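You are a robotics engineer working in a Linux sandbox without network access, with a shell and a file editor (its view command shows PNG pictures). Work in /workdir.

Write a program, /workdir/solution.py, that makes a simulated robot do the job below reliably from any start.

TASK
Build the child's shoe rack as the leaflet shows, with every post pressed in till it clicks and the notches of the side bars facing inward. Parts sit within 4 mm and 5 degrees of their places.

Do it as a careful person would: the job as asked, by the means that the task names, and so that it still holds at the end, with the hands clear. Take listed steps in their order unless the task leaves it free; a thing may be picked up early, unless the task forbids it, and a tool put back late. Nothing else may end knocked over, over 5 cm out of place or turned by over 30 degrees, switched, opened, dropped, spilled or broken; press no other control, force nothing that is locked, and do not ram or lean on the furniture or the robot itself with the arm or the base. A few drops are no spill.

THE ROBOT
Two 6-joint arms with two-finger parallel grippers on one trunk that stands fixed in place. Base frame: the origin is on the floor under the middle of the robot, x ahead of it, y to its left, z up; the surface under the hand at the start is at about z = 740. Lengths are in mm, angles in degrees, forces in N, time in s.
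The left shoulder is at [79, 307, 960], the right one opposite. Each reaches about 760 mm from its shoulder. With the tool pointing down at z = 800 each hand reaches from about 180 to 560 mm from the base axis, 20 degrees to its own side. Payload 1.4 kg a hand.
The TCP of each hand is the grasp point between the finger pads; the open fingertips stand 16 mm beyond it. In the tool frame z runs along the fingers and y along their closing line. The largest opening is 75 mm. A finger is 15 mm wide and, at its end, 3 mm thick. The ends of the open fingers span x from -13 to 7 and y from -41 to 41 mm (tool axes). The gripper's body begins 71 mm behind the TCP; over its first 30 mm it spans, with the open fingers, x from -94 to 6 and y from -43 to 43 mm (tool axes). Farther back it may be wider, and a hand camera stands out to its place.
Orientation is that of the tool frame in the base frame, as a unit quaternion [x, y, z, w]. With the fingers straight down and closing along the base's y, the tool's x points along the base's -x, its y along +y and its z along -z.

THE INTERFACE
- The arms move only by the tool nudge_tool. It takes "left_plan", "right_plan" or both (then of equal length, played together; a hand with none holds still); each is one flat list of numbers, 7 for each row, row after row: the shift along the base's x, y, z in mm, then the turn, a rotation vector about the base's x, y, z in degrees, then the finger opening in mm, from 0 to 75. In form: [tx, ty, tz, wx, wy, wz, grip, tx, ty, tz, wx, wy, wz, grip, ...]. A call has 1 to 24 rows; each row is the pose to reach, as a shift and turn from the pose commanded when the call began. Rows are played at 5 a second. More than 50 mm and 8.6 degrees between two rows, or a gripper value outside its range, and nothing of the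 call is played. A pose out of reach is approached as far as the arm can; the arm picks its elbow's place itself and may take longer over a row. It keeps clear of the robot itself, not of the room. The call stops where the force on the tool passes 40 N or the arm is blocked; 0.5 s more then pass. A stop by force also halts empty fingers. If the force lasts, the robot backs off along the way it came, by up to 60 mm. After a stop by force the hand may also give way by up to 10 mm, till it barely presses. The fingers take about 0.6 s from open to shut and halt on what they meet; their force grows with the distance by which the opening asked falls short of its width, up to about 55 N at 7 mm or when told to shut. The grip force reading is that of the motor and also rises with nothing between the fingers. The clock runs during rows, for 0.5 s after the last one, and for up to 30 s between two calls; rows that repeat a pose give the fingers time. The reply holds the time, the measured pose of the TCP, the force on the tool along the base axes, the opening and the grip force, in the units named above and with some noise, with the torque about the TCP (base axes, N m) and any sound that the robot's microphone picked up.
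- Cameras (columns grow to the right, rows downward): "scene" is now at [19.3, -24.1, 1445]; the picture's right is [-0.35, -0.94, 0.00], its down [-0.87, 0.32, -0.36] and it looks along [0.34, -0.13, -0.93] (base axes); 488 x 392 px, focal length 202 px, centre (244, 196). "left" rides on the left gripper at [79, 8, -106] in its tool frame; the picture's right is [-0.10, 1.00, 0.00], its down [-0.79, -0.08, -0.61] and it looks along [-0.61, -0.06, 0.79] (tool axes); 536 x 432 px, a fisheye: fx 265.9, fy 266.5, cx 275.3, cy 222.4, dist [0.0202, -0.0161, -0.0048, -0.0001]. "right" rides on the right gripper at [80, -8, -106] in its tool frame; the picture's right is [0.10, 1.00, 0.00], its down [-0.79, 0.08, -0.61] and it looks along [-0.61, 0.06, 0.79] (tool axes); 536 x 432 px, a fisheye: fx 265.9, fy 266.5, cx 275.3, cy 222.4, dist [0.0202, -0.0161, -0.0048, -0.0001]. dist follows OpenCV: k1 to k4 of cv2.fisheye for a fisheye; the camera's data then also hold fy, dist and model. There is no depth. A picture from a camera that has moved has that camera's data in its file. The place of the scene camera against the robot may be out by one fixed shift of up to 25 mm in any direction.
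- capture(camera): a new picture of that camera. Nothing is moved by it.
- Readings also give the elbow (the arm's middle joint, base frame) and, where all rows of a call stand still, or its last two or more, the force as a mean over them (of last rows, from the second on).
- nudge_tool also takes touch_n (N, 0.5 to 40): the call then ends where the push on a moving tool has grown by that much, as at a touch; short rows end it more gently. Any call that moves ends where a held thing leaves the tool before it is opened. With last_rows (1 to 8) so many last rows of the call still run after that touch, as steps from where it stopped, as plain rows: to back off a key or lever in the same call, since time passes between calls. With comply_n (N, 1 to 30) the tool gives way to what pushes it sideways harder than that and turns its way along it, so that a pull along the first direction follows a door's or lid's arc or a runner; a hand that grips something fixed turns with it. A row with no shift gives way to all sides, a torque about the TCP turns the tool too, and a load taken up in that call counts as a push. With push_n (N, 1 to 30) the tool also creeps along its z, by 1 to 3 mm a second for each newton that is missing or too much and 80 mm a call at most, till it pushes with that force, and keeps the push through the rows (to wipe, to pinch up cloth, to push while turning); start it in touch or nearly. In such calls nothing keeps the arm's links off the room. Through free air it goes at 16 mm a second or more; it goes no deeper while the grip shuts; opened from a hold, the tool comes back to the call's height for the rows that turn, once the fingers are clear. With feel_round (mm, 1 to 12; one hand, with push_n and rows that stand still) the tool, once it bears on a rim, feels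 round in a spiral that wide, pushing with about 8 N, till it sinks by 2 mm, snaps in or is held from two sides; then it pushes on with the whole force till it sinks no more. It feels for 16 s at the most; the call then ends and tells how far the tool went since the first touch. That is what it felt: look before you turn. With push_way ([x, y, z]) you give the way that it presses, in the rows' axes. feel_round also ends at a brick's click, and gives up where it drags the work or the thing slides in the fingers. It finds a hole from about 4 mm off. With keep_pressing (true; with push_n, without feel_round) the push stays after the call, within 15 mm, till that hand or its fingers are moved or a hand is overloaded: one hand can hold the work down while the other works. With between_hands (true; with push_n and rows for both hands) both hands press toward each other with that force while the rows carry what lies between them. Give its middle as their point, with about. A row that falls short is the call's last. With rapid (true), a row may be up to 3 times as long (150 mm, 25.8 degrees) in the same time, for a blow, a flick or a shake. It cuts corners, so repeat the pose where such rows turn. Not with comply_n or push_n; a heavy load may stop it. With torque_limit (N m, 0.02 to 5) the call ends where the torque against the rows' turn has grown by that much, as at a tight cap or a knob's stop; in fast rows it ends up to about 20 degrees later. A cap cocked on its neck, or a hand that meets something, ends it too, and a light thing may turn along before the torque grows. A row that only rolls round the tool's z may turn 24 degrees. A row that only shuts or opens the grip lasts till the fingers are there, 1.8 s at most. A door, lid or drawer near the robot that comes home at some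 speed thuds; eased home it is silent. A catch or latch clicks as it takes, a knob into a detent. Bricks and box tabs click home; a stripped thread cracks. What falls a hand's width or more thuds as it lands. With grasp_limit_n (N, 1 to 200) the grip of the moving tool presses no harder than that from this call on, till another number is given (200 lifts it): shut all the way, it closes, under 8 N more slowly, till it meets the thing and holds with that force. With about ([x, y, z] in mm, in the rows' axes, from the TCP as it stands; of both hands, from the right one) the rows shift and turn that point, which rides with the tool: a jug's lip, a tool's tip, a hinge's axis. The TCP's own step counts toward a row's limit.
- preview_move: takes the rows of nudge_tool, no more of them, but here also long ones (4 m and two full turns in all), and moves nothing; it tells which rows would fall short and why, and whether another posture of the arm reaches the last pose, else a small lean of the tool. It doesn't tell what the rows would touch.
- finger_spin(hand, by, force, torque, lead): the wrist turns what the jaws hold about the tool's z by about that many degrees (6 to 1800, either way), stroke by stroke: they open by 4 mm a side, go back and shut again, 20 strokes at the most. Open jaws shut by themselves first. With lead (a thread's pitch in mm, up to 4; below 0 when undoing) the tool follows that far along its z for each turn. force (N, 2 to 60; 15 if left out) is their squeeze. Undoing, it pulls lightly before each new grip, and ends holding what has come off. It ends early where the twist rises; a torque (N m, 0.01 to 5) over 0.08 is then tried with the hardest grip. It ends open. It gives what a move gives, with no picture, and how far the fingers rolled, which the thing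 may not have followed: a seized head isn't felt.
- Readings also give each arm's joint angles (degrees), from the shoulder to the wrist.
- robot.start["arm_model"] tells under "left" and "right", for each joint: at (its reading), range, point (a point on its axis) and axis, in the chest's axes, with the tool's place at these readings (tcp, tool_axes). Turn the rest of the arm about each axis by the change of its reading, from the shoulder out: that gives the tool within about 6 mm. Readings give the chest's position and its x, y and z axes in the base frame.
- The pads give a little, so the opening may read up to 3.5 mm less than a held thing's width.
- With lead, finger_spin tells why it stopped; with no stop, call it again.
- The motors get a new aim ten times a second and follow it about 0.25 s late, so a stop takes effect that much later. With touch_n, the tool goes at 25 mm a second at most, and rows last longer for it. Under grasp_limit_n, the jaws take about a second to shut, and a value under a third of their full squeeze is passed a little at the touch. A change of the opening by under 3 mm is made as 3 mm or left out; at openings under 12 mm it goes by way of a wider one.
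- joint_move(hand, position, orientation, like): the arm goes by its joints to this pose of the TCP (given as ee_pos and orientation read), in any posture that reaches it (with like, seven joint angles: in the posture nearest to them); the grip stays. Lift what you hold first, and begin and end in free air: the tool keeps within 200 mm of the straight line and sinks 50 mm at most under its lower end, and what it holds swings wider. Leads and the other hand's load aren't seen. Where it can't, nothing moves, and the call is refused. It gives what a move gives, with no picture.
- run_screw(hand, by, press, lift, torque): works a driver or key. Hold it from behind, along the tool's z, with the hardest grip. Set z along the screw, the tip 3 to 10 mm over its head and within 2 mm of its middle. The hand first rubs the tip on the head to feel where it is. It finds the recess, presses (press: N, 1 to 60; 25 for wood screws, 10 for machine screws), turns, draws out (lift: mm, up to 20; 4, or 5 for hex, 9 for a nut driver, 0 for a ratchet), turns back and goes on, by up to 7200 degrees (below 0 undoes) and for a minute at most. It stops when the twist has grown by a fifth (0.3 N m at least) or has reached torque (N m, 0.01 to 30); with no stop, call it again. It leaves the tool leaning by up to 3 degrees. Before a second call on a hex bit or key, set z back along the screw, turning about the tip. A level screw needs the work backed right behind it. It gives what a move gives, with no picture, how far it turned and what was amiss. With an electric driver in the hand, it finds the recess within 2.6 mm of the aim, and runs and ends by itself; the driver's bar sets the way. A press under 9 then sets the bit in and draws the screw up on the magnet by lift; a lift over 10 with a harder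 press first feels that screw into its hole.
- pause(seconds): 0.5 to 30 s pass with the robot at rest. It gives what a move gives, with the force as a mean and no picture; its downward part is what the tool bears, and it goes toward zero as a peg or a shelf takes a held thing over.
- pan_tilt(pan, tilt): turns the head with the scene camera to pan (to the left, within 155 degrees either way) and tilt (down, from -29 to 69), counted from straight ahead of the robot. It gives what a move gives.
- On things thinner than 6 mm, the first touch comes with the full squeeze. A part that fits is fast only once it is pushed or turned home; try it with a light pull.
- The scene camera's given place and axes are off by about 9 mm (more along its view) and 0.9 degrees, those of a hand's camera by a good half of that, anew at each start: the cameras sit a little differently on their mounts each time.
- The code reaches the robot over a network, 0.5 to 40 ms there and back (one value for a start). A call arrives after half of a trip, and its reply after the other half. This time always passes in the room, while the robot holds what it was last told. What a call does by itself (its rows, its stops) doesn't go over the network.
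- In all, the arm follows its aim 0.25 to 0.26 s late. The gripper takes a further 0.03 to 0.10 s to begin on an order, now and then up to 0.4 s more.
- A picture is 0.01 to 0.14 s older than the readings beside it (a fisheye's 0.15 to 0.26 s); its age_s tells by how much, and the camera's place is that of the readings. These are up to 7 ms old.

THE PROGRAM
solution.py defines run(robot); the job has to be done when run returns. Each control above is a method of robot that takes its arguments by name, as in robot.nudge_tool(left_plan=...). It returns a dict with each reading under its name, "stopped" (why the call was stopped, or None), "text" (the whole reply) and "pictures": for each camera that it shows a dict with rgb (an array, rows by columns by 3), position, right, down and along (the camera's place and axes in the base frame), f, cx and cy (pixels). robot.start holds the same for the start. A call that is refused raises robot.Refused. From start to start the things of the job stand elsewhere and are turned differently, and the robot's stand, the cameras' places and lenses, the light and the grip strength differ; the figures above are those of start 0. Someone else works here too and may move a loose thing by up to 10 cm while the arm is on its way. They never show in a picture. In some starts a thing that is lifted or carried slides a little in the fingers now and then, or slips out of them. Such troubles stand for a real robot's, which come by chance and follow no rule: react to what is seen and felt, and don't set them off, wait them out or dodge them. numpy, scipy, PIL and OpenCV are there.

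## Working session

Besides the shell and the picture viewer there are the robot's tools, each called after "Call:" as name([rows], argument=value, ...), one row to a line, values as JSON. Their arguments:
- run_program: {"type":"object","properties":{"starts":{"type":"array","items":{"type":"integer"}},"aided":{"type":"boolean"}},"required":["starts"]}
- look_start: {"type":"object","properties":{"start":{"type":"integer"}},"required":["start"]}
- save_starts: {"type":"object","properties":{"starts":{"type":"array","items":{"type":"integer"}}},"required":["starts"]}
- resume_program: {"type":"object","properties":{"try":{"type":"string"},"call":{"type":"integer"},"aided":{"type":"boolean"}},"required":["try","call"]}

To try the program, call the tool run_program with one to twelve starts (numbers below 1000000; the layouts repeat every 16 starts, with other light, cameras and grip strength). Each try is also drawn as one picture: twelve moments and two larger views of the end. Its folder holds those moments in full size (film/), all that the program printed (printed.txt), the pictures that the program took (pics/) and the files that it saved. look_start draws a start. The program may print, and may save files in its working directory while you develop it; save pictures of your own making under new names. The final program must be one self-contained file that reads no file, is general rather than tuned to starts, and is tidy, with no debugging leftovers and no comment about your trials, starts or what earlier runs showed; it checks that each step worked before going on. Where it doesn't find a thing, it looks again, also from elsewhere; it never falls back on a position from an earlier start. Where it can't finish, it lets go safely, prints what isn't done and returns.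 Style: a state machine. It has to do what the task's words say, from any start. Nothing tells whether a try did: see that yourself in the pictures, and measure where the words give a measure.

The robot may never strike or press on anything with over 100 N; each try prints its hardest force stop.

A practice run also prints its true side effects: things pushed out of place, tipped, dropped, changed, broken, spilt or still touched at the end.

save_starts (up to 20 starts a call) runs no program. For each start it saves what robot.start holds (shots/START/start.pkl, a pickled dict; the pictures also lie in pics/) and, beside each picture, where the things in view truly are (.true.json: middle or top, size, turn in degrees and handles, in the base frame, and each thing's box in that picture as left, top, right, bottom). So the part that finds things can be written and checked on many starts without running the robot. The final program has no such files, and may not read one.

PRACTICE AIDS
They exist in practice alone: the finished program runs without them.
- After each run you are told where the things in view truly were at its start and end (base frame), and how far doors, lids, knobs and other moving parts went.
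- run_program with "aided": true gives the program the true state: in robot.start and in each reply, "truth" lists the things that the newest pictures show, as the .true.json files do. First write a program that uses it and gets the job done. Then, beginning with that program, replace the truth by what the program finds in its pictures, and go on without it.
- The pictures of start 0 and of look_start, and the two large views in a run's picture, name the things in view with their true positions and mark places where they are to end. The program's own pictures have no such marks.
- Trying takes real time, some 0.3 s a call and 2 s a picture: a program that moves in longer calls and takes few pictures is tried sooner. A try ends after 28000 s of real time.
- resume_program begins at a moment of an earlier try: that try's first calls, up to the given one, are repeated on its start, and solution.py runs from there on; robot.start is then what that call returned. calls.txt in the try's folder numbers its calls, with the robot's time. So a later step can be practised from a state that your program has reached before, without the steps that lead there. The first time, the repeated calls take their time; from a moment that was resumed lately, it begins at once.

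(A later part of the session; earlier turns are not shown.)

```bash
cd /workdir && sed -n 597,645p runs/026_start3/trace.txt | cut -c1-230; sed -n 262,290p src/h_job.py
```

```text
#533 pick: right top bar ('right', 5.0, array([361.5, 139.7, 761. ]), array([ 0.7, -0. , -0.7]))
      #535 t=903 left 24 rows [ 295.9  473.7 1017.5] F [-0.3  0.1  1.9] w 74.9 
      #536 t=904 left 1 rows [ 295.5  473.  1016.8] F [ 0.7 -0.9  1.6] w 74.9 
      #538 t=910 right 24 rows [353.4 154.8 820.3] F [-0.2  1.6  2.5] w 38.6 
    look #539 right 0.6s known 21 sh0:78/106 to13:51/106 to14:74/61 po1:8/77 ra2:42/12 po5:109/30 ra20:62/21 | shelf [-5.6 -5.9 -0. ]; top bar [ 1.7 -4.9  0.5]
      #541 t=914 right 8 rows [361.9 152.  764.1] F [0.5 0.6 2.2] w 38.6 
      #542 t=916 right 10 rows [360.7 151.9 764.7] F [0.  0.2 1.4] w 38.6 
      #543 t=919 right 10 rows [360.1 155.1 764.4] F [ 0.2 -0.4  2.1] w 38.6 
      #544 t=920 right 2 rows [360.2 155.8 764.6] F [-1.1 -1.7  1.8] w 18.7 
      #545 t=922 right 7 rows [361.6 154.4 817.5] F [ 0.3 -0.7 -3.2] w 18.7 
    look #546 right 0.5s known 21 sh0:70/103 to13:96/25 po1:10/62 ra2:75/12 po5:115/37 po6:115/17 ra20:55/20 | shelf [-5.5 -6.1 -0. ]; top bar [ 3.6 -5.9  0.6]
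#547 carry: right top bar 
#547 fit: right top bar ('right', 0.2, array([ 365.1, -219.5,  988.5]), array([ 0.7, -0.1, -0.7]))
      #549 t=930 right 24 rows [ 369.8 -207.8 1051.4] F [1.8 2.3 2.2] w 18.7 
      #550 t=931 right 4 rows [ 370.3 -208.2 1040.5] F [3.2 0.3 2.1] w 18.7 
    look #551 right 0.7s known 21 to13:92/25 sh0:37/78 to14:71/56 mi11:75/44 ra2:97/90 po7:69/58 po9:107/34 po10:119/84 po6:63/34 ra20:94/56 ra18:94/63 ra17:98/67 | shelf [-6.  -7.4 -0. ]; top bar [-2.  -9.1 -1.8]
       misfit [  1.5  -1.7 -46.    1.3  -2.8 -46.2] unsure 5.46
      #554 t=938 left 20 rows [ 432.8  -26.3 1080.6] F [-4.7  2.7 -2.3] w 74.9 
    look #555 left 0.5s known 21 to13:89/123 mi12:94/102 ra2:86/69 po7:94/84 po9:84/84 ra20:93/63 ra18:99/24 ra17:98/19 po4:72/37 po3:84/35 | shelf [-4.8 -7.6 -0. ]; top bar [ -8.1 -15.1  -0.8]
       misfit [ 12.6  11.5 -44.6   8.2  -4.8 -47.4] unsure 1.19
      #557 t=942 right 9 rows [ 377.4 -211.1 1018.3] F [3.5 2.2 2.5] w 18.7 
       hovered [  0.7  -0.2 -24.4   0.8   0.3 -24.7]
    look #558 right 0.6s known 21 sh0:87/130 mi12:100/40 to13:96/23 to14:91/34 mi11:64/66 ra2:98/84 po1:89/18 po7:97/56 po3:61/19 po10:118/84 po6:64/36 po9:106/54 ra20:96/54 ra18:91/60 ra17:95/57 | shelf [-4.3 -8.1 -0. ]; top bar 
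       misfit [ -0.1  -0.7 -24.4   0.1   0.2 -24.1] unsure 1.43
    look #560 left 0.4s known 21 to13:84/122 mi12:98/123 ra2:82/71 po7:96/84 po9:82/84 ra20:98/63 ra18:99/24 ra17:88/19 po4:68/36 po3:85/33 | shelf [-4.3 -8.  -0. ]; top bar [ -7.4 -16.4  -1.9]
       misfit [  1.1   0.2 -23.3   1.1   0.2 -24.6] unsure 0.98
      #561 t=947 right 8 rows [ 379.8 -211.4 1018.6] F [3.9 0.9 2.7] w 18.7 
      #562 t=949 right 8 rows [ 376.7 -211.2 1018.1] F [ 2.  -0.4  2.6] w 18.7 
      #563 t=951 right 8 rows [ 378.6 -209.5 1019.6] F [2.4 0.9 1.3] w 18.7 
      #564 t=953 right 8 rows [ 378.5 -210.1 1018.5] F [3.1 0.9 1.7] w 18.7 
       hovered [  0.1  -0.8 -25.1   0.2  -0.6 -24.5]
      #565 t=955 right 7 rows [ 379.4 -209.9  993.2] F [-2.   0.1  4.8] w 18.7 
    look #566 left 0.4s known 21 to13:85/120 mi12:96/122 ra2:87/69 po7:93/64 po9:87/62 ra20:96/64 ra18:103/23 ra17:88/19 po4:65/34 po3:84/31 | shelf [-3.8 -8.  -0. ]; top bar [ -7.4 -16.7  -2.7]
       misfit [-0.4 -0.7  1.8 -0.4 -0.3 -0.1] unsure 1.25
#567 secure: right top bar 
     press 10
      #568 t=958 right 6 rows [ 377.3 -208.4  989.6] F [-2.  -1.2 11.8] w 18.7 
      #569 t=960 right 4 rows [ 380.1 -210.   993.4] F [-1.5 -0.9  1.9] w 18.7 
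      #570 t=961 right 2 rows [ 379.9 -210.6  993.5] F [-0.4 -0.5 -0.7] w 45.6 
      #571 t=963 right 6 rows [ 381.8 -210.  1046.9] F [-2.7 -1.  -4. ] w 45.6 
#571 choose: right top bar 
#571 check_bar: right top bar 
    look #572 left 0.4s known 21 to13:90/144 mi12:97/123 ra2:81/69 po7:91/64 po9:90/49 ra20:97/65 ra18:98/24 ra17:90/19 po4:66/33 po3:88/30 | shelf [-3.7 -7.7 -0. ]; top bar [ -7.6 -16.9  -2.3]
       seat misfit [-0.8 -0.3 16.8 -1.8  0.5  0.1] unsure z 0.57
#573 choose: right top bar 
#573 pick: left top bar ('left', 52.0, array([671.9, 166.6, 767.4]), array([ 0.6, -0.1, -0.8]))
      #575 t=977 left 22 rows [643.6 182.8 810.8] F [-6.4  0.8  1.3] w 37.8 
    look #576 left 0.2s known 21 to14:91/147 po1:100/31 | shelf [-3.7 -7.8 -0. ]; top bar [ -0.2 -11.1  -0.6]
      #578 t=980 left 9 rows [677.  178.1 768.2] F [-7.8  1.7  1.6] w 37.8 
            raise Trouble(f"the {move.part.kind.name} or the shelf has moved")

    def hover(self, place, height, good, lined_up=False):
        """Settles at a height over a place till the held part is in line with it, to about so many mm."""
        hand, part = self.move.hand, self.move.part
        for again in range(4):
            off = norm(self.misfit(part, self.belief.shelf.pose @ place)[:, :2]).max()
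            if (again or lined_up) and off < good + 0.15 * again:
                break
            self.arms[hand].settle(self.goal(place, height * UP), -UP)
            self.check_load(hand)

    def height(self):
        """How far the held part is above its seat, on the whole."""
        return -self.misfit(self.move.part, self.belief.shelf.pose @ self.seat.pose)[:, 2].mean()

    def lower(self, place, height):
        """Lowers the held part from a height into its seat; whether it went in. A post first feels for its socket."""
        arm, seat = self.arms[self.move.hand], self.seat
        if seat.kind is POST:
            arm.glide(self.goal(place, (seat.depth - 10) * UP), -UP, height - seat.depth + 10, 4.5)
            height = seat.depth - 10
            if self.height() > height + 5:
                return False
        arm.glide(self.goal(place, -0.5 * UP), -UP, height, 4.5)
        if seat.kind is POST:
            return arm.clicks or self.height() < 7
        return self.is_seen_in() or self.push_on(8) or seat.tries > 2 and self.push_on(13)
```

```bash
cd /workdir && grep -h PREVIEW -A0 runs/026_start*/trace.txt | cut -c1-420 | awk '{c[$0]++} END{for(k in c) print c[k], k}' | head -30
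```

```text
1       PREVIEW left hand would fall short: row 19, 20, 21, 22, 23, 24 (row 19: the arm would meet the robot's body; short by 20.0 mm and 0.0 degrees; no clear posture reaches the last pose from here; it does with the tool turned by [-1.0, 15.0, 0.0] degrees about the base axes)
1       PREVIEW left hand would fall short: row 21, 22, 23, 24 (row 21: the arm would meet the robot's body; short by 20.0 mm and 0.0 degrees; no clear posture reaches the last pose from here; it does with the tool turned by [-1.0, 15.0, 0.0] degrees about the base axes)
1       PREVIEW left hand would fall short: row 19, 20, 21, 22, 23, 24 (row 19: the arm would meet the robot's body; short by 22.0 mm and 7.0 degrees; no clear posture reaches the last pose from here; it does with the tool turned by [-1.0, 15.0, 0.0] degrees about the base axes)
1       PREVIEW right hand would fall short: row 12, 13, 14, 15 (row 12: the arm would meet the robot's body; short by 8.0 mm and 1.0 degrees; no clear posture reaches the last pose from here; it does with the tool turned by [-3.0, 12.0, 8.0] degrees about the base axes)
1       PREVIEW right hand would fall short: row 11, 12, 13, 14, 15 (row 11: the arm would meet the robot's body; short by 9.0 mm and 2.0 degrees; no clear posture reaches the last pose from here; it does with the tool turned by [-4.0, 20.0, 22.0] degrees about the base axes)
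1       PREVIEW left hand would fall short: row 22, 23, 24 (row 22: the arm would meet the robot's body; short by 16.0 mm and 0.0 degrees; no clear posture reaches the last pose from here; it does with the tool turned by [-1.0, 15.0, 0.0] degrees about the base axes)
1       PREVIEW left hand would fall short: row 21, 22, 23, 24 (row 21: the arm would meet the robot's body; short by 18.0 mm and 0.0 degrees; no clear posture reaches the last pose from here; it does with the tool turned by [-1.0, 15.0, 0.0] degrees about the base axes)
1       PREVIEW right hand would fall short: row 16, 17, 18 (row 16: the arm would meet the robot's body; short by 5.0 mm and 1.0 degrees; no clear posture reaches the last pose from here; it does with the tool turned by [-12.0, 5.0, 8.0] degrees about the base axes)
18 --
11       PREVIEW left hand would fall short: row 15, 16, 17 (row 15: the arm would meet the robot's body; short by 7.0 mm and 0.0 degrees; no clear posture reaches the last pose from here; it does with the tool turned by [8.0, 12.0, 0.0] degrees about the base axes)
```

```bash
cd /workdir && cat dev/t62.py | head -30; python dev/t62.py 26.3:551,555,566,572
```

```text
from common import *
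# t62 run:n ... zoomed replay round the seat
def replay(run,n):
    job=snap(run,n); b=job.belief; h,p=picture(job.folder,n); F={}
    f0=job.sight.follow
    def follow(v,t): F[t]=f=f0(v,t); return f
    job.sight.follow=follow
    class R:
        def capture(s,camera): return {'pictures':{h:p}}
    job.robot=R(); job.arms[h].wait=lambda:None
    v=job.look(h); return job,v,F
def zoom(job,v,F,point,half=50,s=5):
    b=job.belief; u=v.pixels(apply(inv(b.camera(v.name)),point)); img=cv2.resize((255*(v.rgb/255)**.7)[:,:,::-1].astype(np.uint8),None,fx=s,fy=s,interpolation=cv2.INTER_CUBIC)
    for t in b.known():
        X=inv(b.camera(v.name))@b.where(t); P,o=job.sight.outline(v,t.kind,X,job.sight.surroundings(v.name,[t]))
        for w in (v.pixels(apply(X,P))+.5)*s-.5: cv2.circle(img,tuple(np.round(w*16).astype(int)),20,(255,0,255),-1,cv2.LINE_AA,4)
    img=cv2.copyMakeBorder(img,*[2*half*s]*4,0); x,y=(np.clip(u,-half,[536+half,432+half])*s).astype(int)+2*half*s
    return img[y-half*s:y+half*s,x-half*s:x+half*s].copy()
if __name__=='__main__':
    ims=[]
    for a in sys.argv[1:]:
        run,ns=a.split(':')
        for n in map(int,ns.split(',')):
            job,v,F=replay(run,n); b=job.belief; p=job.move.part
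            print(run,n,' '.join(f'{t.kind.name[:2]}{b.things.index(t)}:{f.share*100:.0f}/{f.count}' for t,f in F.items() if f))
            im=zoom(job,v,F,apply(b.shelf.pose@job.seat.pose,[0,0,-25 if p.kind is POST else 10]),50 if p.kind is POST else 83,5 if p.kind is POST else 3); cv2.putText(im,f'{run}:{n}{v.name[0]}',(5,15),0,.5,(0,255,255),1); ims.append(im)
    mont(ims,'/workdir/v/a.png',3,1)
26.3 551 to13:92/25 sh0:37/78 to14:67/55 mi11:75/44 ra2:97/90 po7:69/58 po9:106/35 po10:119/84 po6:62/34 ra20:94/56 ra18:94/63 ra17:98/67
26.3 555 to13:99/123 mi12:96/103 ra2:86/69 po7:94/84 po9:84/84 ra20:94/63 ra18:99/24 ra17:98/19 po4:72/38 po3:84/35
26.3 566 to13:85/121 mi12:96/122 ra2:87/69 po7:93/64 po9:87/62 ra20:96/64 ra18:103/23 ra17:88/19 po4:65/34 po3:84/31
26.3 572 to13:90/144 mi12:98/124 ra2:82/68 po7:91/64 po9:90/49 ra20:95/65 ra18:98/24 ra17:90/19 po4:66/33 po3:88/30
```

View /workdir/v/a.png

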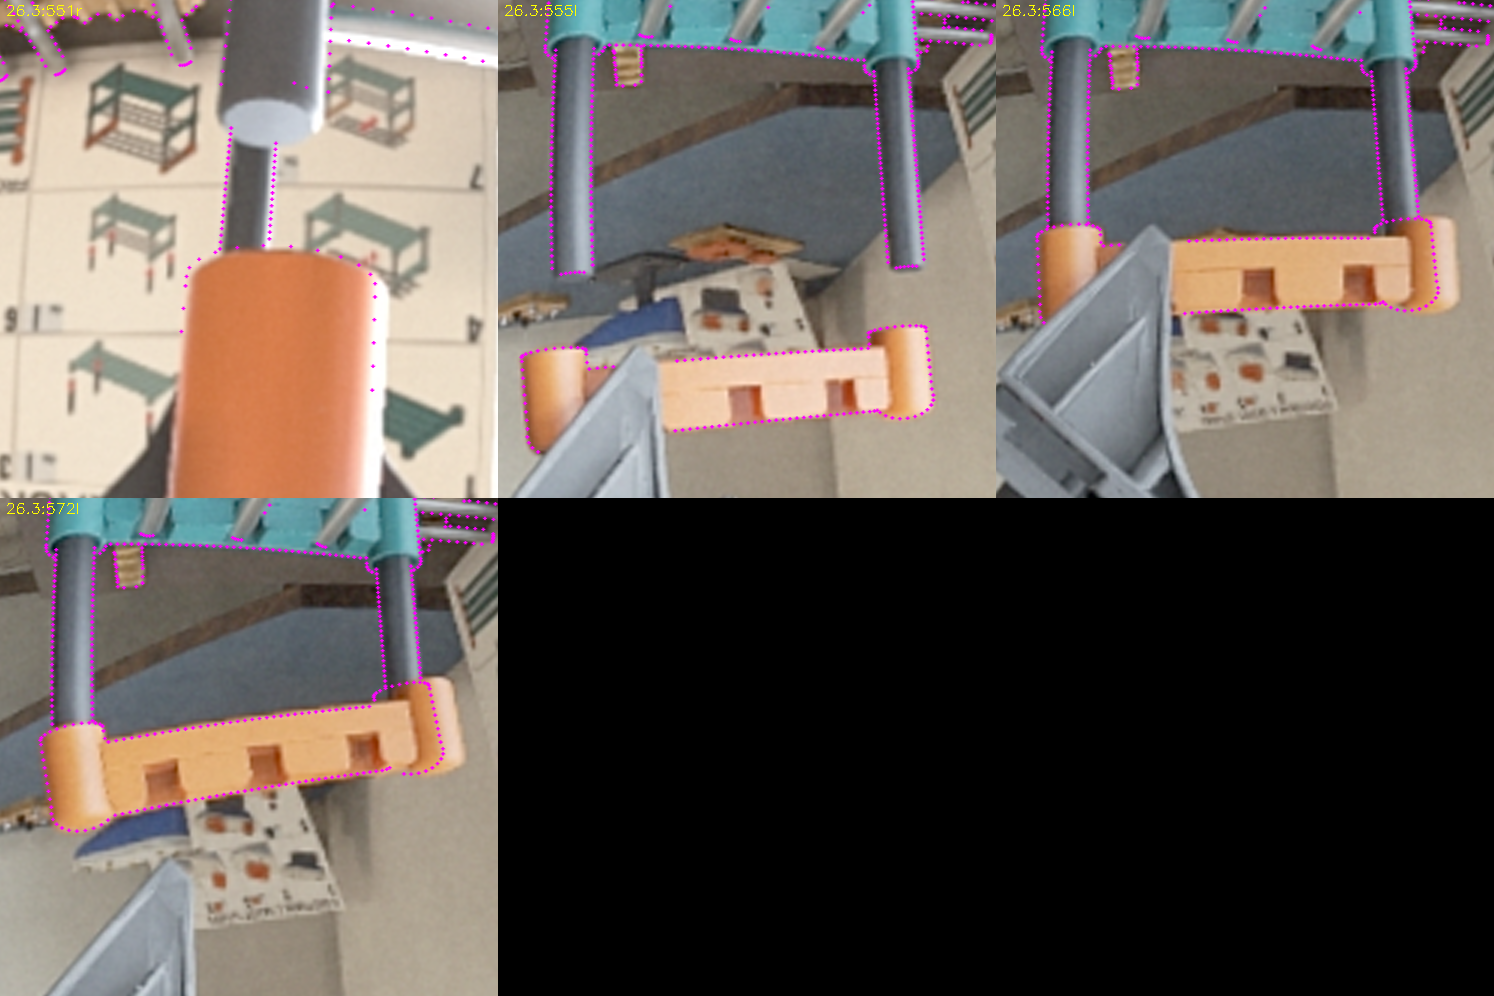

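```bash
cd /workdir && python -c "
import cv2,numpy as np
ims=[cv2.imread(f'runs/026_start3/over/{n}.jpg') for n in (555,558,560,566)]
cv2.imwrite('v/a.png',np.vstack([np.hstack(ims[:2]),np.hstack(ims[2:])]))"; sed -n 1,330p src/d_sight.py
```

```text
# ---------------------------------------------------------------- pictures

def stand_out(rgb, colour):
    """A number for each pixel that is high on things of the colour and low round them."""
    r, g, b = rgb[..., 0], rgb[..., 1], rgb[..., 2]
    if colour == "teal":
        return 0.9 * np.log(np.maximum(g - r, 0) + 25)
    if colour == "orange":
        return 0.9 * np.log(np.maximum(r - g, 0) + 25)
    if colour == "wood":
        return 0.7 * np.log(np.maximum(r - b, 0) + 30) + 0.3 * np.log(g + 20)
    if colour == "silver":
        return np.log(np.minimum(r, 0.5 * (r + b)) + 20)
    return 2.5 * np.log((b + 20) / (r + 20))


def sample(image, uv):
    flat = uv.astype(np.float32).reshape(len(uv), -1, 2)
    values = cv2.remap(image, flat[..., 0], flat[..., 1], cv2.INTER_LINEAR, borderMode=cv2.BORDER_REPLICATE)
    return values.reshape(uv.shape[:-1] + image.shape[2:])


class View:
    """One picture with its lens. Points are given in the camera's axes."""

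    def __init__(self, name, picture):
        self.name, self.rgb = name, picture["rgb"].astype(np.float32)
        self.focal = np.array([picture["f"], picture.get("fy", picture["f"])])
        self.centre = np.array([picture["cx"], picture["cy"]]) - 0.5
        self.bend = np.r_[picture["dist"][::-1], 1] if picture.get("model") == "fisheye" else None
        axes = np.array([picture["right"], picture["down"], picture["along"]]).T
        self.given = pose(Rotation.from_matrix(axes).as_matrix(), picture["position"])
        self.open = np.zeros(self.rgb.shape[:2], np.uint8)
        self.open[5:-5, 5:-5] = 1
        self.signals = {}

    def pixels(self, P):
        if self.bend is None:
            return P[..., :2] / np.maximum(P[..., 2:], 1e-3) * self.focal + self.centre
        radius = norm(P[..., :2]) + 1e-9
        angle = np.arctan2(radius, P[..., 2])
        bent = angle * np.polyval(self.bend, np.minimum(angle ** 2, 1.6))
        return P[..., :2] * (bent / radius)[..., None] * self.focal + self.centre

    def cover(self, mask, points, grow):
        """Clears the mask where the hull of the points is seen."""
        hull = cv2.convexHull(np.clip(self.pixels(points), -2000, 2000).astype(np.int32))
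        cv2.fillConvexPoly(mask, hull, 0)
        cv2.polylines(mask, [hull], True, 0, 2 * grow)

    def cover_hand(self, mount, opening):
        """Leaves out the rim of the fisheye and what the camera's own gripper hides."""
        rows, columns = np.indices(self.open.shape)
        self.open[(np.hypot(columns - self.centre[0], rows - self.centre[1]) > 262) | (rows > self.centre[1] + 72)] = 0
        for side, (a, b) in itertools.product((-1, 1), zip(FINGER, FINGER[1:])):
            corners = [(x, side * (opening / 2 + y), z) for z, thickness, _, back in (a, b)
                       for x in (back, FINGER_FRONT) for y in (0, thickness)]
            self.cover(self.open, apply(inv(mount), corners), 5)

    def shows(self, P, mask=None):
        mask = self.open if mask is None else mask
        uv = np.clip(self.pixels(P) + 0.5, 0, np.array(mask.shape[::-1]) - 1).astype(int)
        return mask[uv[..., 1], uv[..., 0]] > 0

    def signal(self, colour):
        if colour not in self.signals:
            self.signals[colour] = cv2.GaussianBlur(stand_out(self.rgb, colour), (0, 0), 1.0)
        return self.signals[colour]

    def slopes(self):
        """How the three colours change to the right and downward."""
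        image = cv2.GaussianBlur(np.log(self.rgb + 25), (0, 0), 0.8)
        return cv2.Sobel(image, -1, 1, 0) / 8, cv2.Sobel(image, -1, 0, 1) / 8

    def contrast(self, uv, normal, colour):
        """How well the picture bears out an outline at these pixels."""
        inside, outside = (sample(self.signal(colour), uv + k * normal) for k in (-2.5, 2.5))
        return np.clip(inside - outside, -0.1, 0.5)

    def linearise(self, X, points, out):
        """For outline points of a thing at X: pixels, outward normals, and how the pixels move with its twist."""
        P, R = apply(X, points), X[:3, :3]
        uv = self.pixels(P)
        shift = np.stack([(self.pixels(P + 0.01 * axis) - uv) / 0.01 for axis in R.T], -1)
        moves = np.concatenate([shift, np.cross(points[:, None], shift)], -1)
        along = (shift @ np.cross(out, points - inv(X)[:3, 3])[..., None])[..., 0]
        normal = unit(along[:, ::-1] * [1, -1])
        normal *= np.sign(np.sum(normal * (shift @ out[..., None])[..., 0], 1))[:, None]
        return uv, normal, moves

    def edges(self, uv, normal, colour, reach):
        """How far out along each normal the colour ends, and whether it does so within reach."""
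        def profile(offsets):
            line = uv[:, None] + offsets[..., None] * normal[:, None]
            return sum(sample(self.rgb, line + k * normal[:, None, ::-1] * [1, -1]) for k in (-1, 0, 1)) / 3
        steps = np.arange(-reach.max() - 3, reach.max() + 6, 0.5)
        fall = -2 * gaussian_filter1d(stand_out(profile(steps[None]), colour), 1.6, axis=1, order=1)
        peak = (fall >= maximum_filter(fall, (1, 3))) & (np.abs(steps) <= reach[:, None]) & (fall > 0.08)
        merit = np.minimum(fall, 0.25) * np.exp(-0.5 * (steps / reach[:, None]) ** 2) + 0.2 * fall
        best = np.argmax(np.where(peak, merit, -9), 1)
        offset = steps[best]
        near = profile(offset[:, None] + np.arange(-2, 2.1, 0.5))
        step = near[:, :1] - near[:, -1:]
        inside = np.sum((near - near[:, -1:]) * step, 2) / (np.sum(step ** 2, 2) + 1e-3)
        return offset + np.clip(np.clip(inside, -0.2, 1.2).sum(1) / 2 - 2.25, -1, 1), peak.any(1)

    def rod_sides(self, X, points, side, doubt):
        """How far a rod is off to the side at its first and last points in view, how well it shows, and mm per pixel.

        A glossy rod may be lighter or darker than what is behind it; but it has two sharp edges, and is even all along.
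        """
        def pixel_step(way):
            return self.pixels(apply(X, axis + way / 2)) - self.pixels(apply(X, axis - way / 2))
        axis, radius = points * UP, np.abs(points[0] @ side)
        pixel = 1 / np.median(norm(pixel_step(side)))
        step = max(pixel / 4, 0.2)
        reach = int(min(3 * np.sqrt(doubt.diagonal().max()) + pixel, 25) / step)
        middle, half = reach + int((radius + 6 * pixel) / step), round(radius / step)
        strip = self.pixels(apply(X, axis[:, None] + np.arange(-middle, middle + 1)[:, None] * step * side))
        (dx, dy), tangent = (sample(slope, strip) for slope in self.slopes), unit(pixel_step(UP))[:, None]
        across, along = norm(dx * tangent[..., 1:] - dy * tangent[..., :1]), norm(dx * tangent[..., :1] + dy * tangent[..., 1:])
        sharp = np.maximum(across - gaussian_filter1d(across, 2 * pixel / step, axis=1), 0)
        edge = gaussian_filter1d(sharp / (sharp + 0.03), pixel / step / 2, axis=1)
        uneven = uniform_filter1d(along / (along + 0.06), max(1, int((2 * radius - 3 * pixel) / step)), axis=1)
        shifts = np.stack(np.meshgrid(*[np.arange(-reach, reach + 1)] * 2), -1).reshape(-1, 2)
        oddness = np.sum(shifts @ np.linalg.inv(doubt) * shifts, 1) * step ** 2
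        shifts, oddness = shifts[oddness < 12], oddness[oddness < 12]
        share = (points[:, 2] - points[:, 2].min()) / np.ptp(points[:, 2])
        rows, columns = np.arange(len(points)), middle + np.round(shifts @ [1 - share, share]).astype(int)
        inward = [np.sign(points @ side).astype(int) * (half - round(k * pixel / step)) for k in (0, 0.5, 1)]
        score = np.max([edge[rows, columns + k].mean(1) for k in inward], 0) - uneven[rows, columns].mean(1) / 4
        best = np.argmax(score - 0.025 * oddness)
        return shifts[best] * step, score[best], pixel

    def rod_end(self, X, rim, reach):
        """How far along its z a rod's end is from this rim; NaN if it isn't clear within so many mm.

        Whatever the rod mirrors, it looks alike all along; so the first sharp change on the way out is its end.
        """
        way = np.sign(rim[0, 2]) * UP
        pixel = 1 / norm(np.diff(self.pixels(apply(X, [rim[0], rim[0] + way])), axis=0))[0]
        reach = min(2 + reach / pixel, 25)
        steps = np.arange(-reach - 10, reach + 3, 0.25)
        lines = apply(X, rim[:, None] + (pixel * steps[:, None] - BEVEL) * way)
        change = gaussian_filter1d(np.log(sample(self.rgb, self.pixels(lines)) + 20), 3, axis=1, order=1)
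        change = np.mean(np.tanh(10 * norm(change)), 0)
        sharp = (change >= maximum_filter(change, 9)) & (change > max(0.2, 0.35 * change.max()))
        first = steps[np.argmax(sharp)]
        clear = sharp.any() and abs(first) <= reach and pixel < 2 and self.shows(lines).mean() > 0.9
        return first * pixel * way[2] if clear else np.nan


class Fit:
    """A thing's pose in a camera's axes, what the picture tells about it, and the share of its outline that was met."""

    def __init__(self, X, information, slope, share, count):
        self.pose, self.information, self.slope, self.share, self.count = X, information, slope, share, count


class Sight:
    """Lays the outlines of the things over the edges in a picture, and finds things that are not known."""

    def __init__(self, belief):
        self.belief = belief
        self.random = np.random.default_rng(0)

    def view(self, name, picture):
        view = View(name, picture)
        if name in HANDS:
            view.cover_hand(self.belief.mounts[name], self.belief.opening[name])
        else:
            self.belief.head_at(view.given)
        return view

    def surroundings(self, name, but=(), camera=None):
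        """The arms and the things that may stand in the way, in the camera's axes."""
        back = inv(self.belief.camera(name) if camera is None else camera)
        things = [(t.kind, back @ self.belief.where(t)) for t in self.belief.known() if t not in but]
        arms = np.vstack([self.belief.arm(hand) for hand in HANDS if hand != name])
        return things, moved_balls(back, arms) + [0, 0, 0, 3]

    @staticmethod
    def unhidden(points, beside, colour, things, arms):
        """Which points are in plain view, with nothing of like colour behind the points beside them."""
        rays, far = unit(np.vstack([points, beside])), np.tile(norm(points), 2)
        outer = np.arange(len(rays)) >= len(points)
        depth = cast_balls(arms, np.zeros(3), rays).min(1)
        bad = (depth < far) | (outer & np.isfinite(depth) & (colour == "black"))
        for kind, X in things:
            eye, turned_rays = inv(X)[:3, 3], rays @ X[:3, :3]
            near = np.flatnonzero(np.isfinite(cast_balls(kind.shape.ball[None] + [0, 0, 0, 4], eye, turned_rays)))
            if len(near):
                depth = kind.shape.cast(eye, turned_rays[near])
                alike = np.isfinite(depth) & (kind.colour == colour)
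                if colour == "black":
                    alike |= kind.shape.shows_hole(eye, turned_rays[near])
                bad[near] |= (depth < far[near] - 0.5) | (outer[near] & alike)
        return ~bad.reshape(2, -1).any(0)

    def outline(self, view, kind, X, surroundings):
        points, out = kind.shape.outline(inv(X)[:3, 3], view.focal[0])
        P = apply(X, points)
        pixel = out @ X[:3, :3].T * norm(P)[:, None] / view.focal[0]
        keep = np.flatnonzero(view.shows(P))
        keep = keep[self.unhidden((P - pixel)[keep], (P + 3 * pixel)[keep], kind.colour, *surroundings)]
        return points[keep], out[keep]

    def search(self, view, kind, X, doubt, points, out):
        """Tries poses within the doubt for the best contrast across the outline.

        First come tries at random, far and wide and then near by; then tries along each of the thing's axes.
        """
        def scattered(width):
            width = width * (sizes > 0.8)
            return width * self.random.uniform(-1, 1, (int(np.clip(np.prod(np.maximum(1, width * sizes)), 40, 12000)), 6))
        every = max(1, len(points) // 100)
        uv, normal, moves = view.linearise(X, points[::every], out[::every])
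        root = np.linalg.cholesky(doubt)
        _, sizes, ways = np.linalg.svd((normal[:, None] @ moves)[:, 0] @ root / np.sqrt(len(uv)), full_matrices=False)
        if sizes[0] < 1.2:
            return X
        twists, near, best = ways @ root.T, np.minimum(1, 2.5 / sizes), np.zeros(6)
        slides = np.vstack([np.outer(np.linspace(-4, 4, 41), way) for way in unit(np.linalg.inv(twists)[:3])])
        for steps in (scattered(2.8), scattered(near), slides, scattered(near)):
            tries = best + np.vstack([np.zeros(6), steps])
            there = uv + (tries @ twists @ moves.reshape(-1, 6).T).reshape(len(tries), -1, 2)
            best = tries[np.argmax(view.contrast(there, normal, kind.colour).mean(1) - 0.002 * np.sum(tries ** 2, 1))]
        return X @ twist(best @ twists)

    def fit(self, view, kind, start, doubt, surroundings, own=False):
        """The pose near start at which the outline meets the picture's edges; None if too little of it is in view.

        Three more unknowns tell how much wider it looks than it is. A hand sees its own load only roughly, end on.
        A rod goes by its shading, but a post that lies on the table by its hue.
        """
        doubt = doubt + spread(0.05, 0.02)
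        points, out = self.outline(view, kind, start, surroundings)
        if len(points) < 12:
            return None
        if kind is RAIL or kind is POST and (self.belief.camera(view.name) @ start)[2, 3] > TABLE + 40:
            return self.fit_rod(view, kind, start, doubt, points, not own)
        X = self.search(view, kind, start, doubt, points, out)
        prior, H = np.diag(np.repeat([0.0, 3.0], [6, 3])), None
        prior[:6, :6] = np.linalg.inv(doubt)
        for _ in range(3):
            points, out = self.outline(view, kind, X, surroundings)
            if len(points) < 12:
                return None
            uv, normal, moves = view.linearise(X, points, out)
            J = np.c_[(normal[:, None] @ moves)[:, 0], np.ones(len(uv)), (uv - uv.mean(0)) / norm(uv.std(0))]
            unsure = np.linalg.inv(prior + (J.T @ J / len(J) if H is None else H / 20))
            reach = np.clip(1.5 + 1.5 * np.sqrt(np.sum(J @ unsure * J, 1)), 2, 18)
            offset, found = view.edges(uv, normal, kind.colour, reach)
            x, away = np.zeros(9), np.r_[local(start, X), 0, 0, 0]
            for scale in (2, 1, 0.5, 0, 0):
                residual = offset - J @ x
                weight = found * 4 * min(1, 80 / len(uv)) / (1 + (residual / (0.7 + scale * reach / 3)) ** 2) ** 2
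                H = J.T @ (weight[:, None] * J)
                x = np.linalg.solve(H + prior, J.T @ (weight * offset) - prior @ away)
            X = X @ twist(x[:6])
        residual = offset - J @ x
        information = H[:6, :6] - H[:6, 6:] @ np.linalg.solve((H + prior)[6:, 6:], H[6:, :6])
        floor = spread(1.2, 4) if own else spread(0.2, 0.4 / norm(np.ptp(points, axis=0)) / DEG)
        floor = carried(floor, at(*points.mean(0)), np.eye(4)) * max(1, norm(apply(X, points).mean(0)) / view.focal[0]) ** 2
        blunt = np.linalg.inv(np.eye(6) + information @ floor)
        share = np.mean(found & (np.abs(residual) < 1.2))
        return Fit(X, blunt @ information, -blunt @ J[:, :6].T @ (weight * residual), share, len(J))

    @staticmethod
    def fit_rod(view, kind, X, doubt, points, ends):
        """Fits a rod by its sides, and by those ends whose faces don't mirror the light into the camera."""
        eye, rim = inv(X)[:3, 3], np.abs(points[:, 2]) >= kind.length / 2
        side, sides = unit(np.cross(UP, eye)), points[~rim]
        if len(sides) < 12:
            return None
        J = np.array([np.r_[side, np.cross(z * UP, side)] for z in (sides[:, 2].min(), sides[:, 2].max())])
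        offsets, score, pixel = view.rod_sides(X, sides, side, J @ doubt @ J.T + 0.3 * np.eye(2))
        noise = np.full(2, (0.3 + 0.4 * pixel) * (1 + (kind is RAIL)) * max(1, 0.6 / max(score, 0.1)))

        def best_twist():
            return doubt @ J.T @ np.linalg.solve(J @ doubt @ J.T + np.diag(noise ** 2), offsets)
        aside = X @ twist(best_twist())
        for end in (points[rim & (points[:, 2] * way > 0)] for way in (-1, 1) if ends):
            if len(end) > 2 and (kind is RAIL or np.sign(end[0, 2]) * eye[2] < kind.length / 2):
                square = unit(np.cross(side, end.mean(0) - eye))
                row = np.r_[square, np.cross(end.mean(0), square)]
                shift = view.rod_end(aside, end, 3 * np.sqrt(row @ doubt @ row) / abs(square[2]))
                if np.isfinite(shift):
                    offsets = np.r_[offsets, shift * square[2] + row @ local(X, aside)]
                    J, noise = np.vstack([J, row]), np.r_[noise, (0.5 + pixel) * (1 + (kind is RAIL)) + 0.3 * abs(shift)]
        x, weighted = best_twist(), J.T / noise ** 2
        return Fit(X @ twist(x), weighted @ J, -weighted @ (offsets - J @ x), score / 0.7, len(points))

    def fit_known(self, view, thing):
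        """Fits a thing near where it is believed to be; if that goes poorly, allows for greater errors where it helps."""
        def attempt():
            X = inv(belief.camera(view.name)) @ belief.where(thing)
            doubt = belief.doubt(thing, belief.camera_moves(view.name))
            return self.fit(view, thing.kind, X, doubt, surroundings, thing.hand == view.name)
        belief, surroundings = self.belief, self.surroundings(view.name, [thing])
        fit, narrow = attempt(), belief.P.copy()
        poor = 0.35 if thing.kind.round else 0.75
        if not fit or fit.count < 25 or fit.share > poor or thing.kind.round and thing.base or view.name in ("scene", thing.hand):
            return fit
        belief.jolt(view.name, 2.5)
        belief.unsettle(thing.base or thing, 2)
        wider = attempt()
        if wider and wider.share > 0.55 and wider.share * min(wider.count, fit.count) > (fit.share + 0.15) * fit.count:
            return wider
        belief.P = narrow
        return fit

    def follow(self, view, thing):
        """Refines a known thing's pose, and counts whether it was seen or missed.

        A rail in the air or in its notches mirrors too much to be of use.
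        """
        belief = self.belief
        if thing.kind is RAIL and (thing.hand or thing.built):
            return None
        fit = self.fit_known(view, thing)
        if fit and fit.share > self.least_share(thing):
            belief.observe_thing(view.name, thing, fit)
            thing.seen, thing.misses = thing.seen + 1, 0
            if thing.kind in BARS and not thing.built and abs(thing.side) < 2:
                self.tell_side(view, thing, fit.pose)
        elif fit and fit.count > (90 if thing.kind is SHELF else 25) and (fit.share < 0.35 or thing.misses):
            thing.misses += 1
        return fit
```

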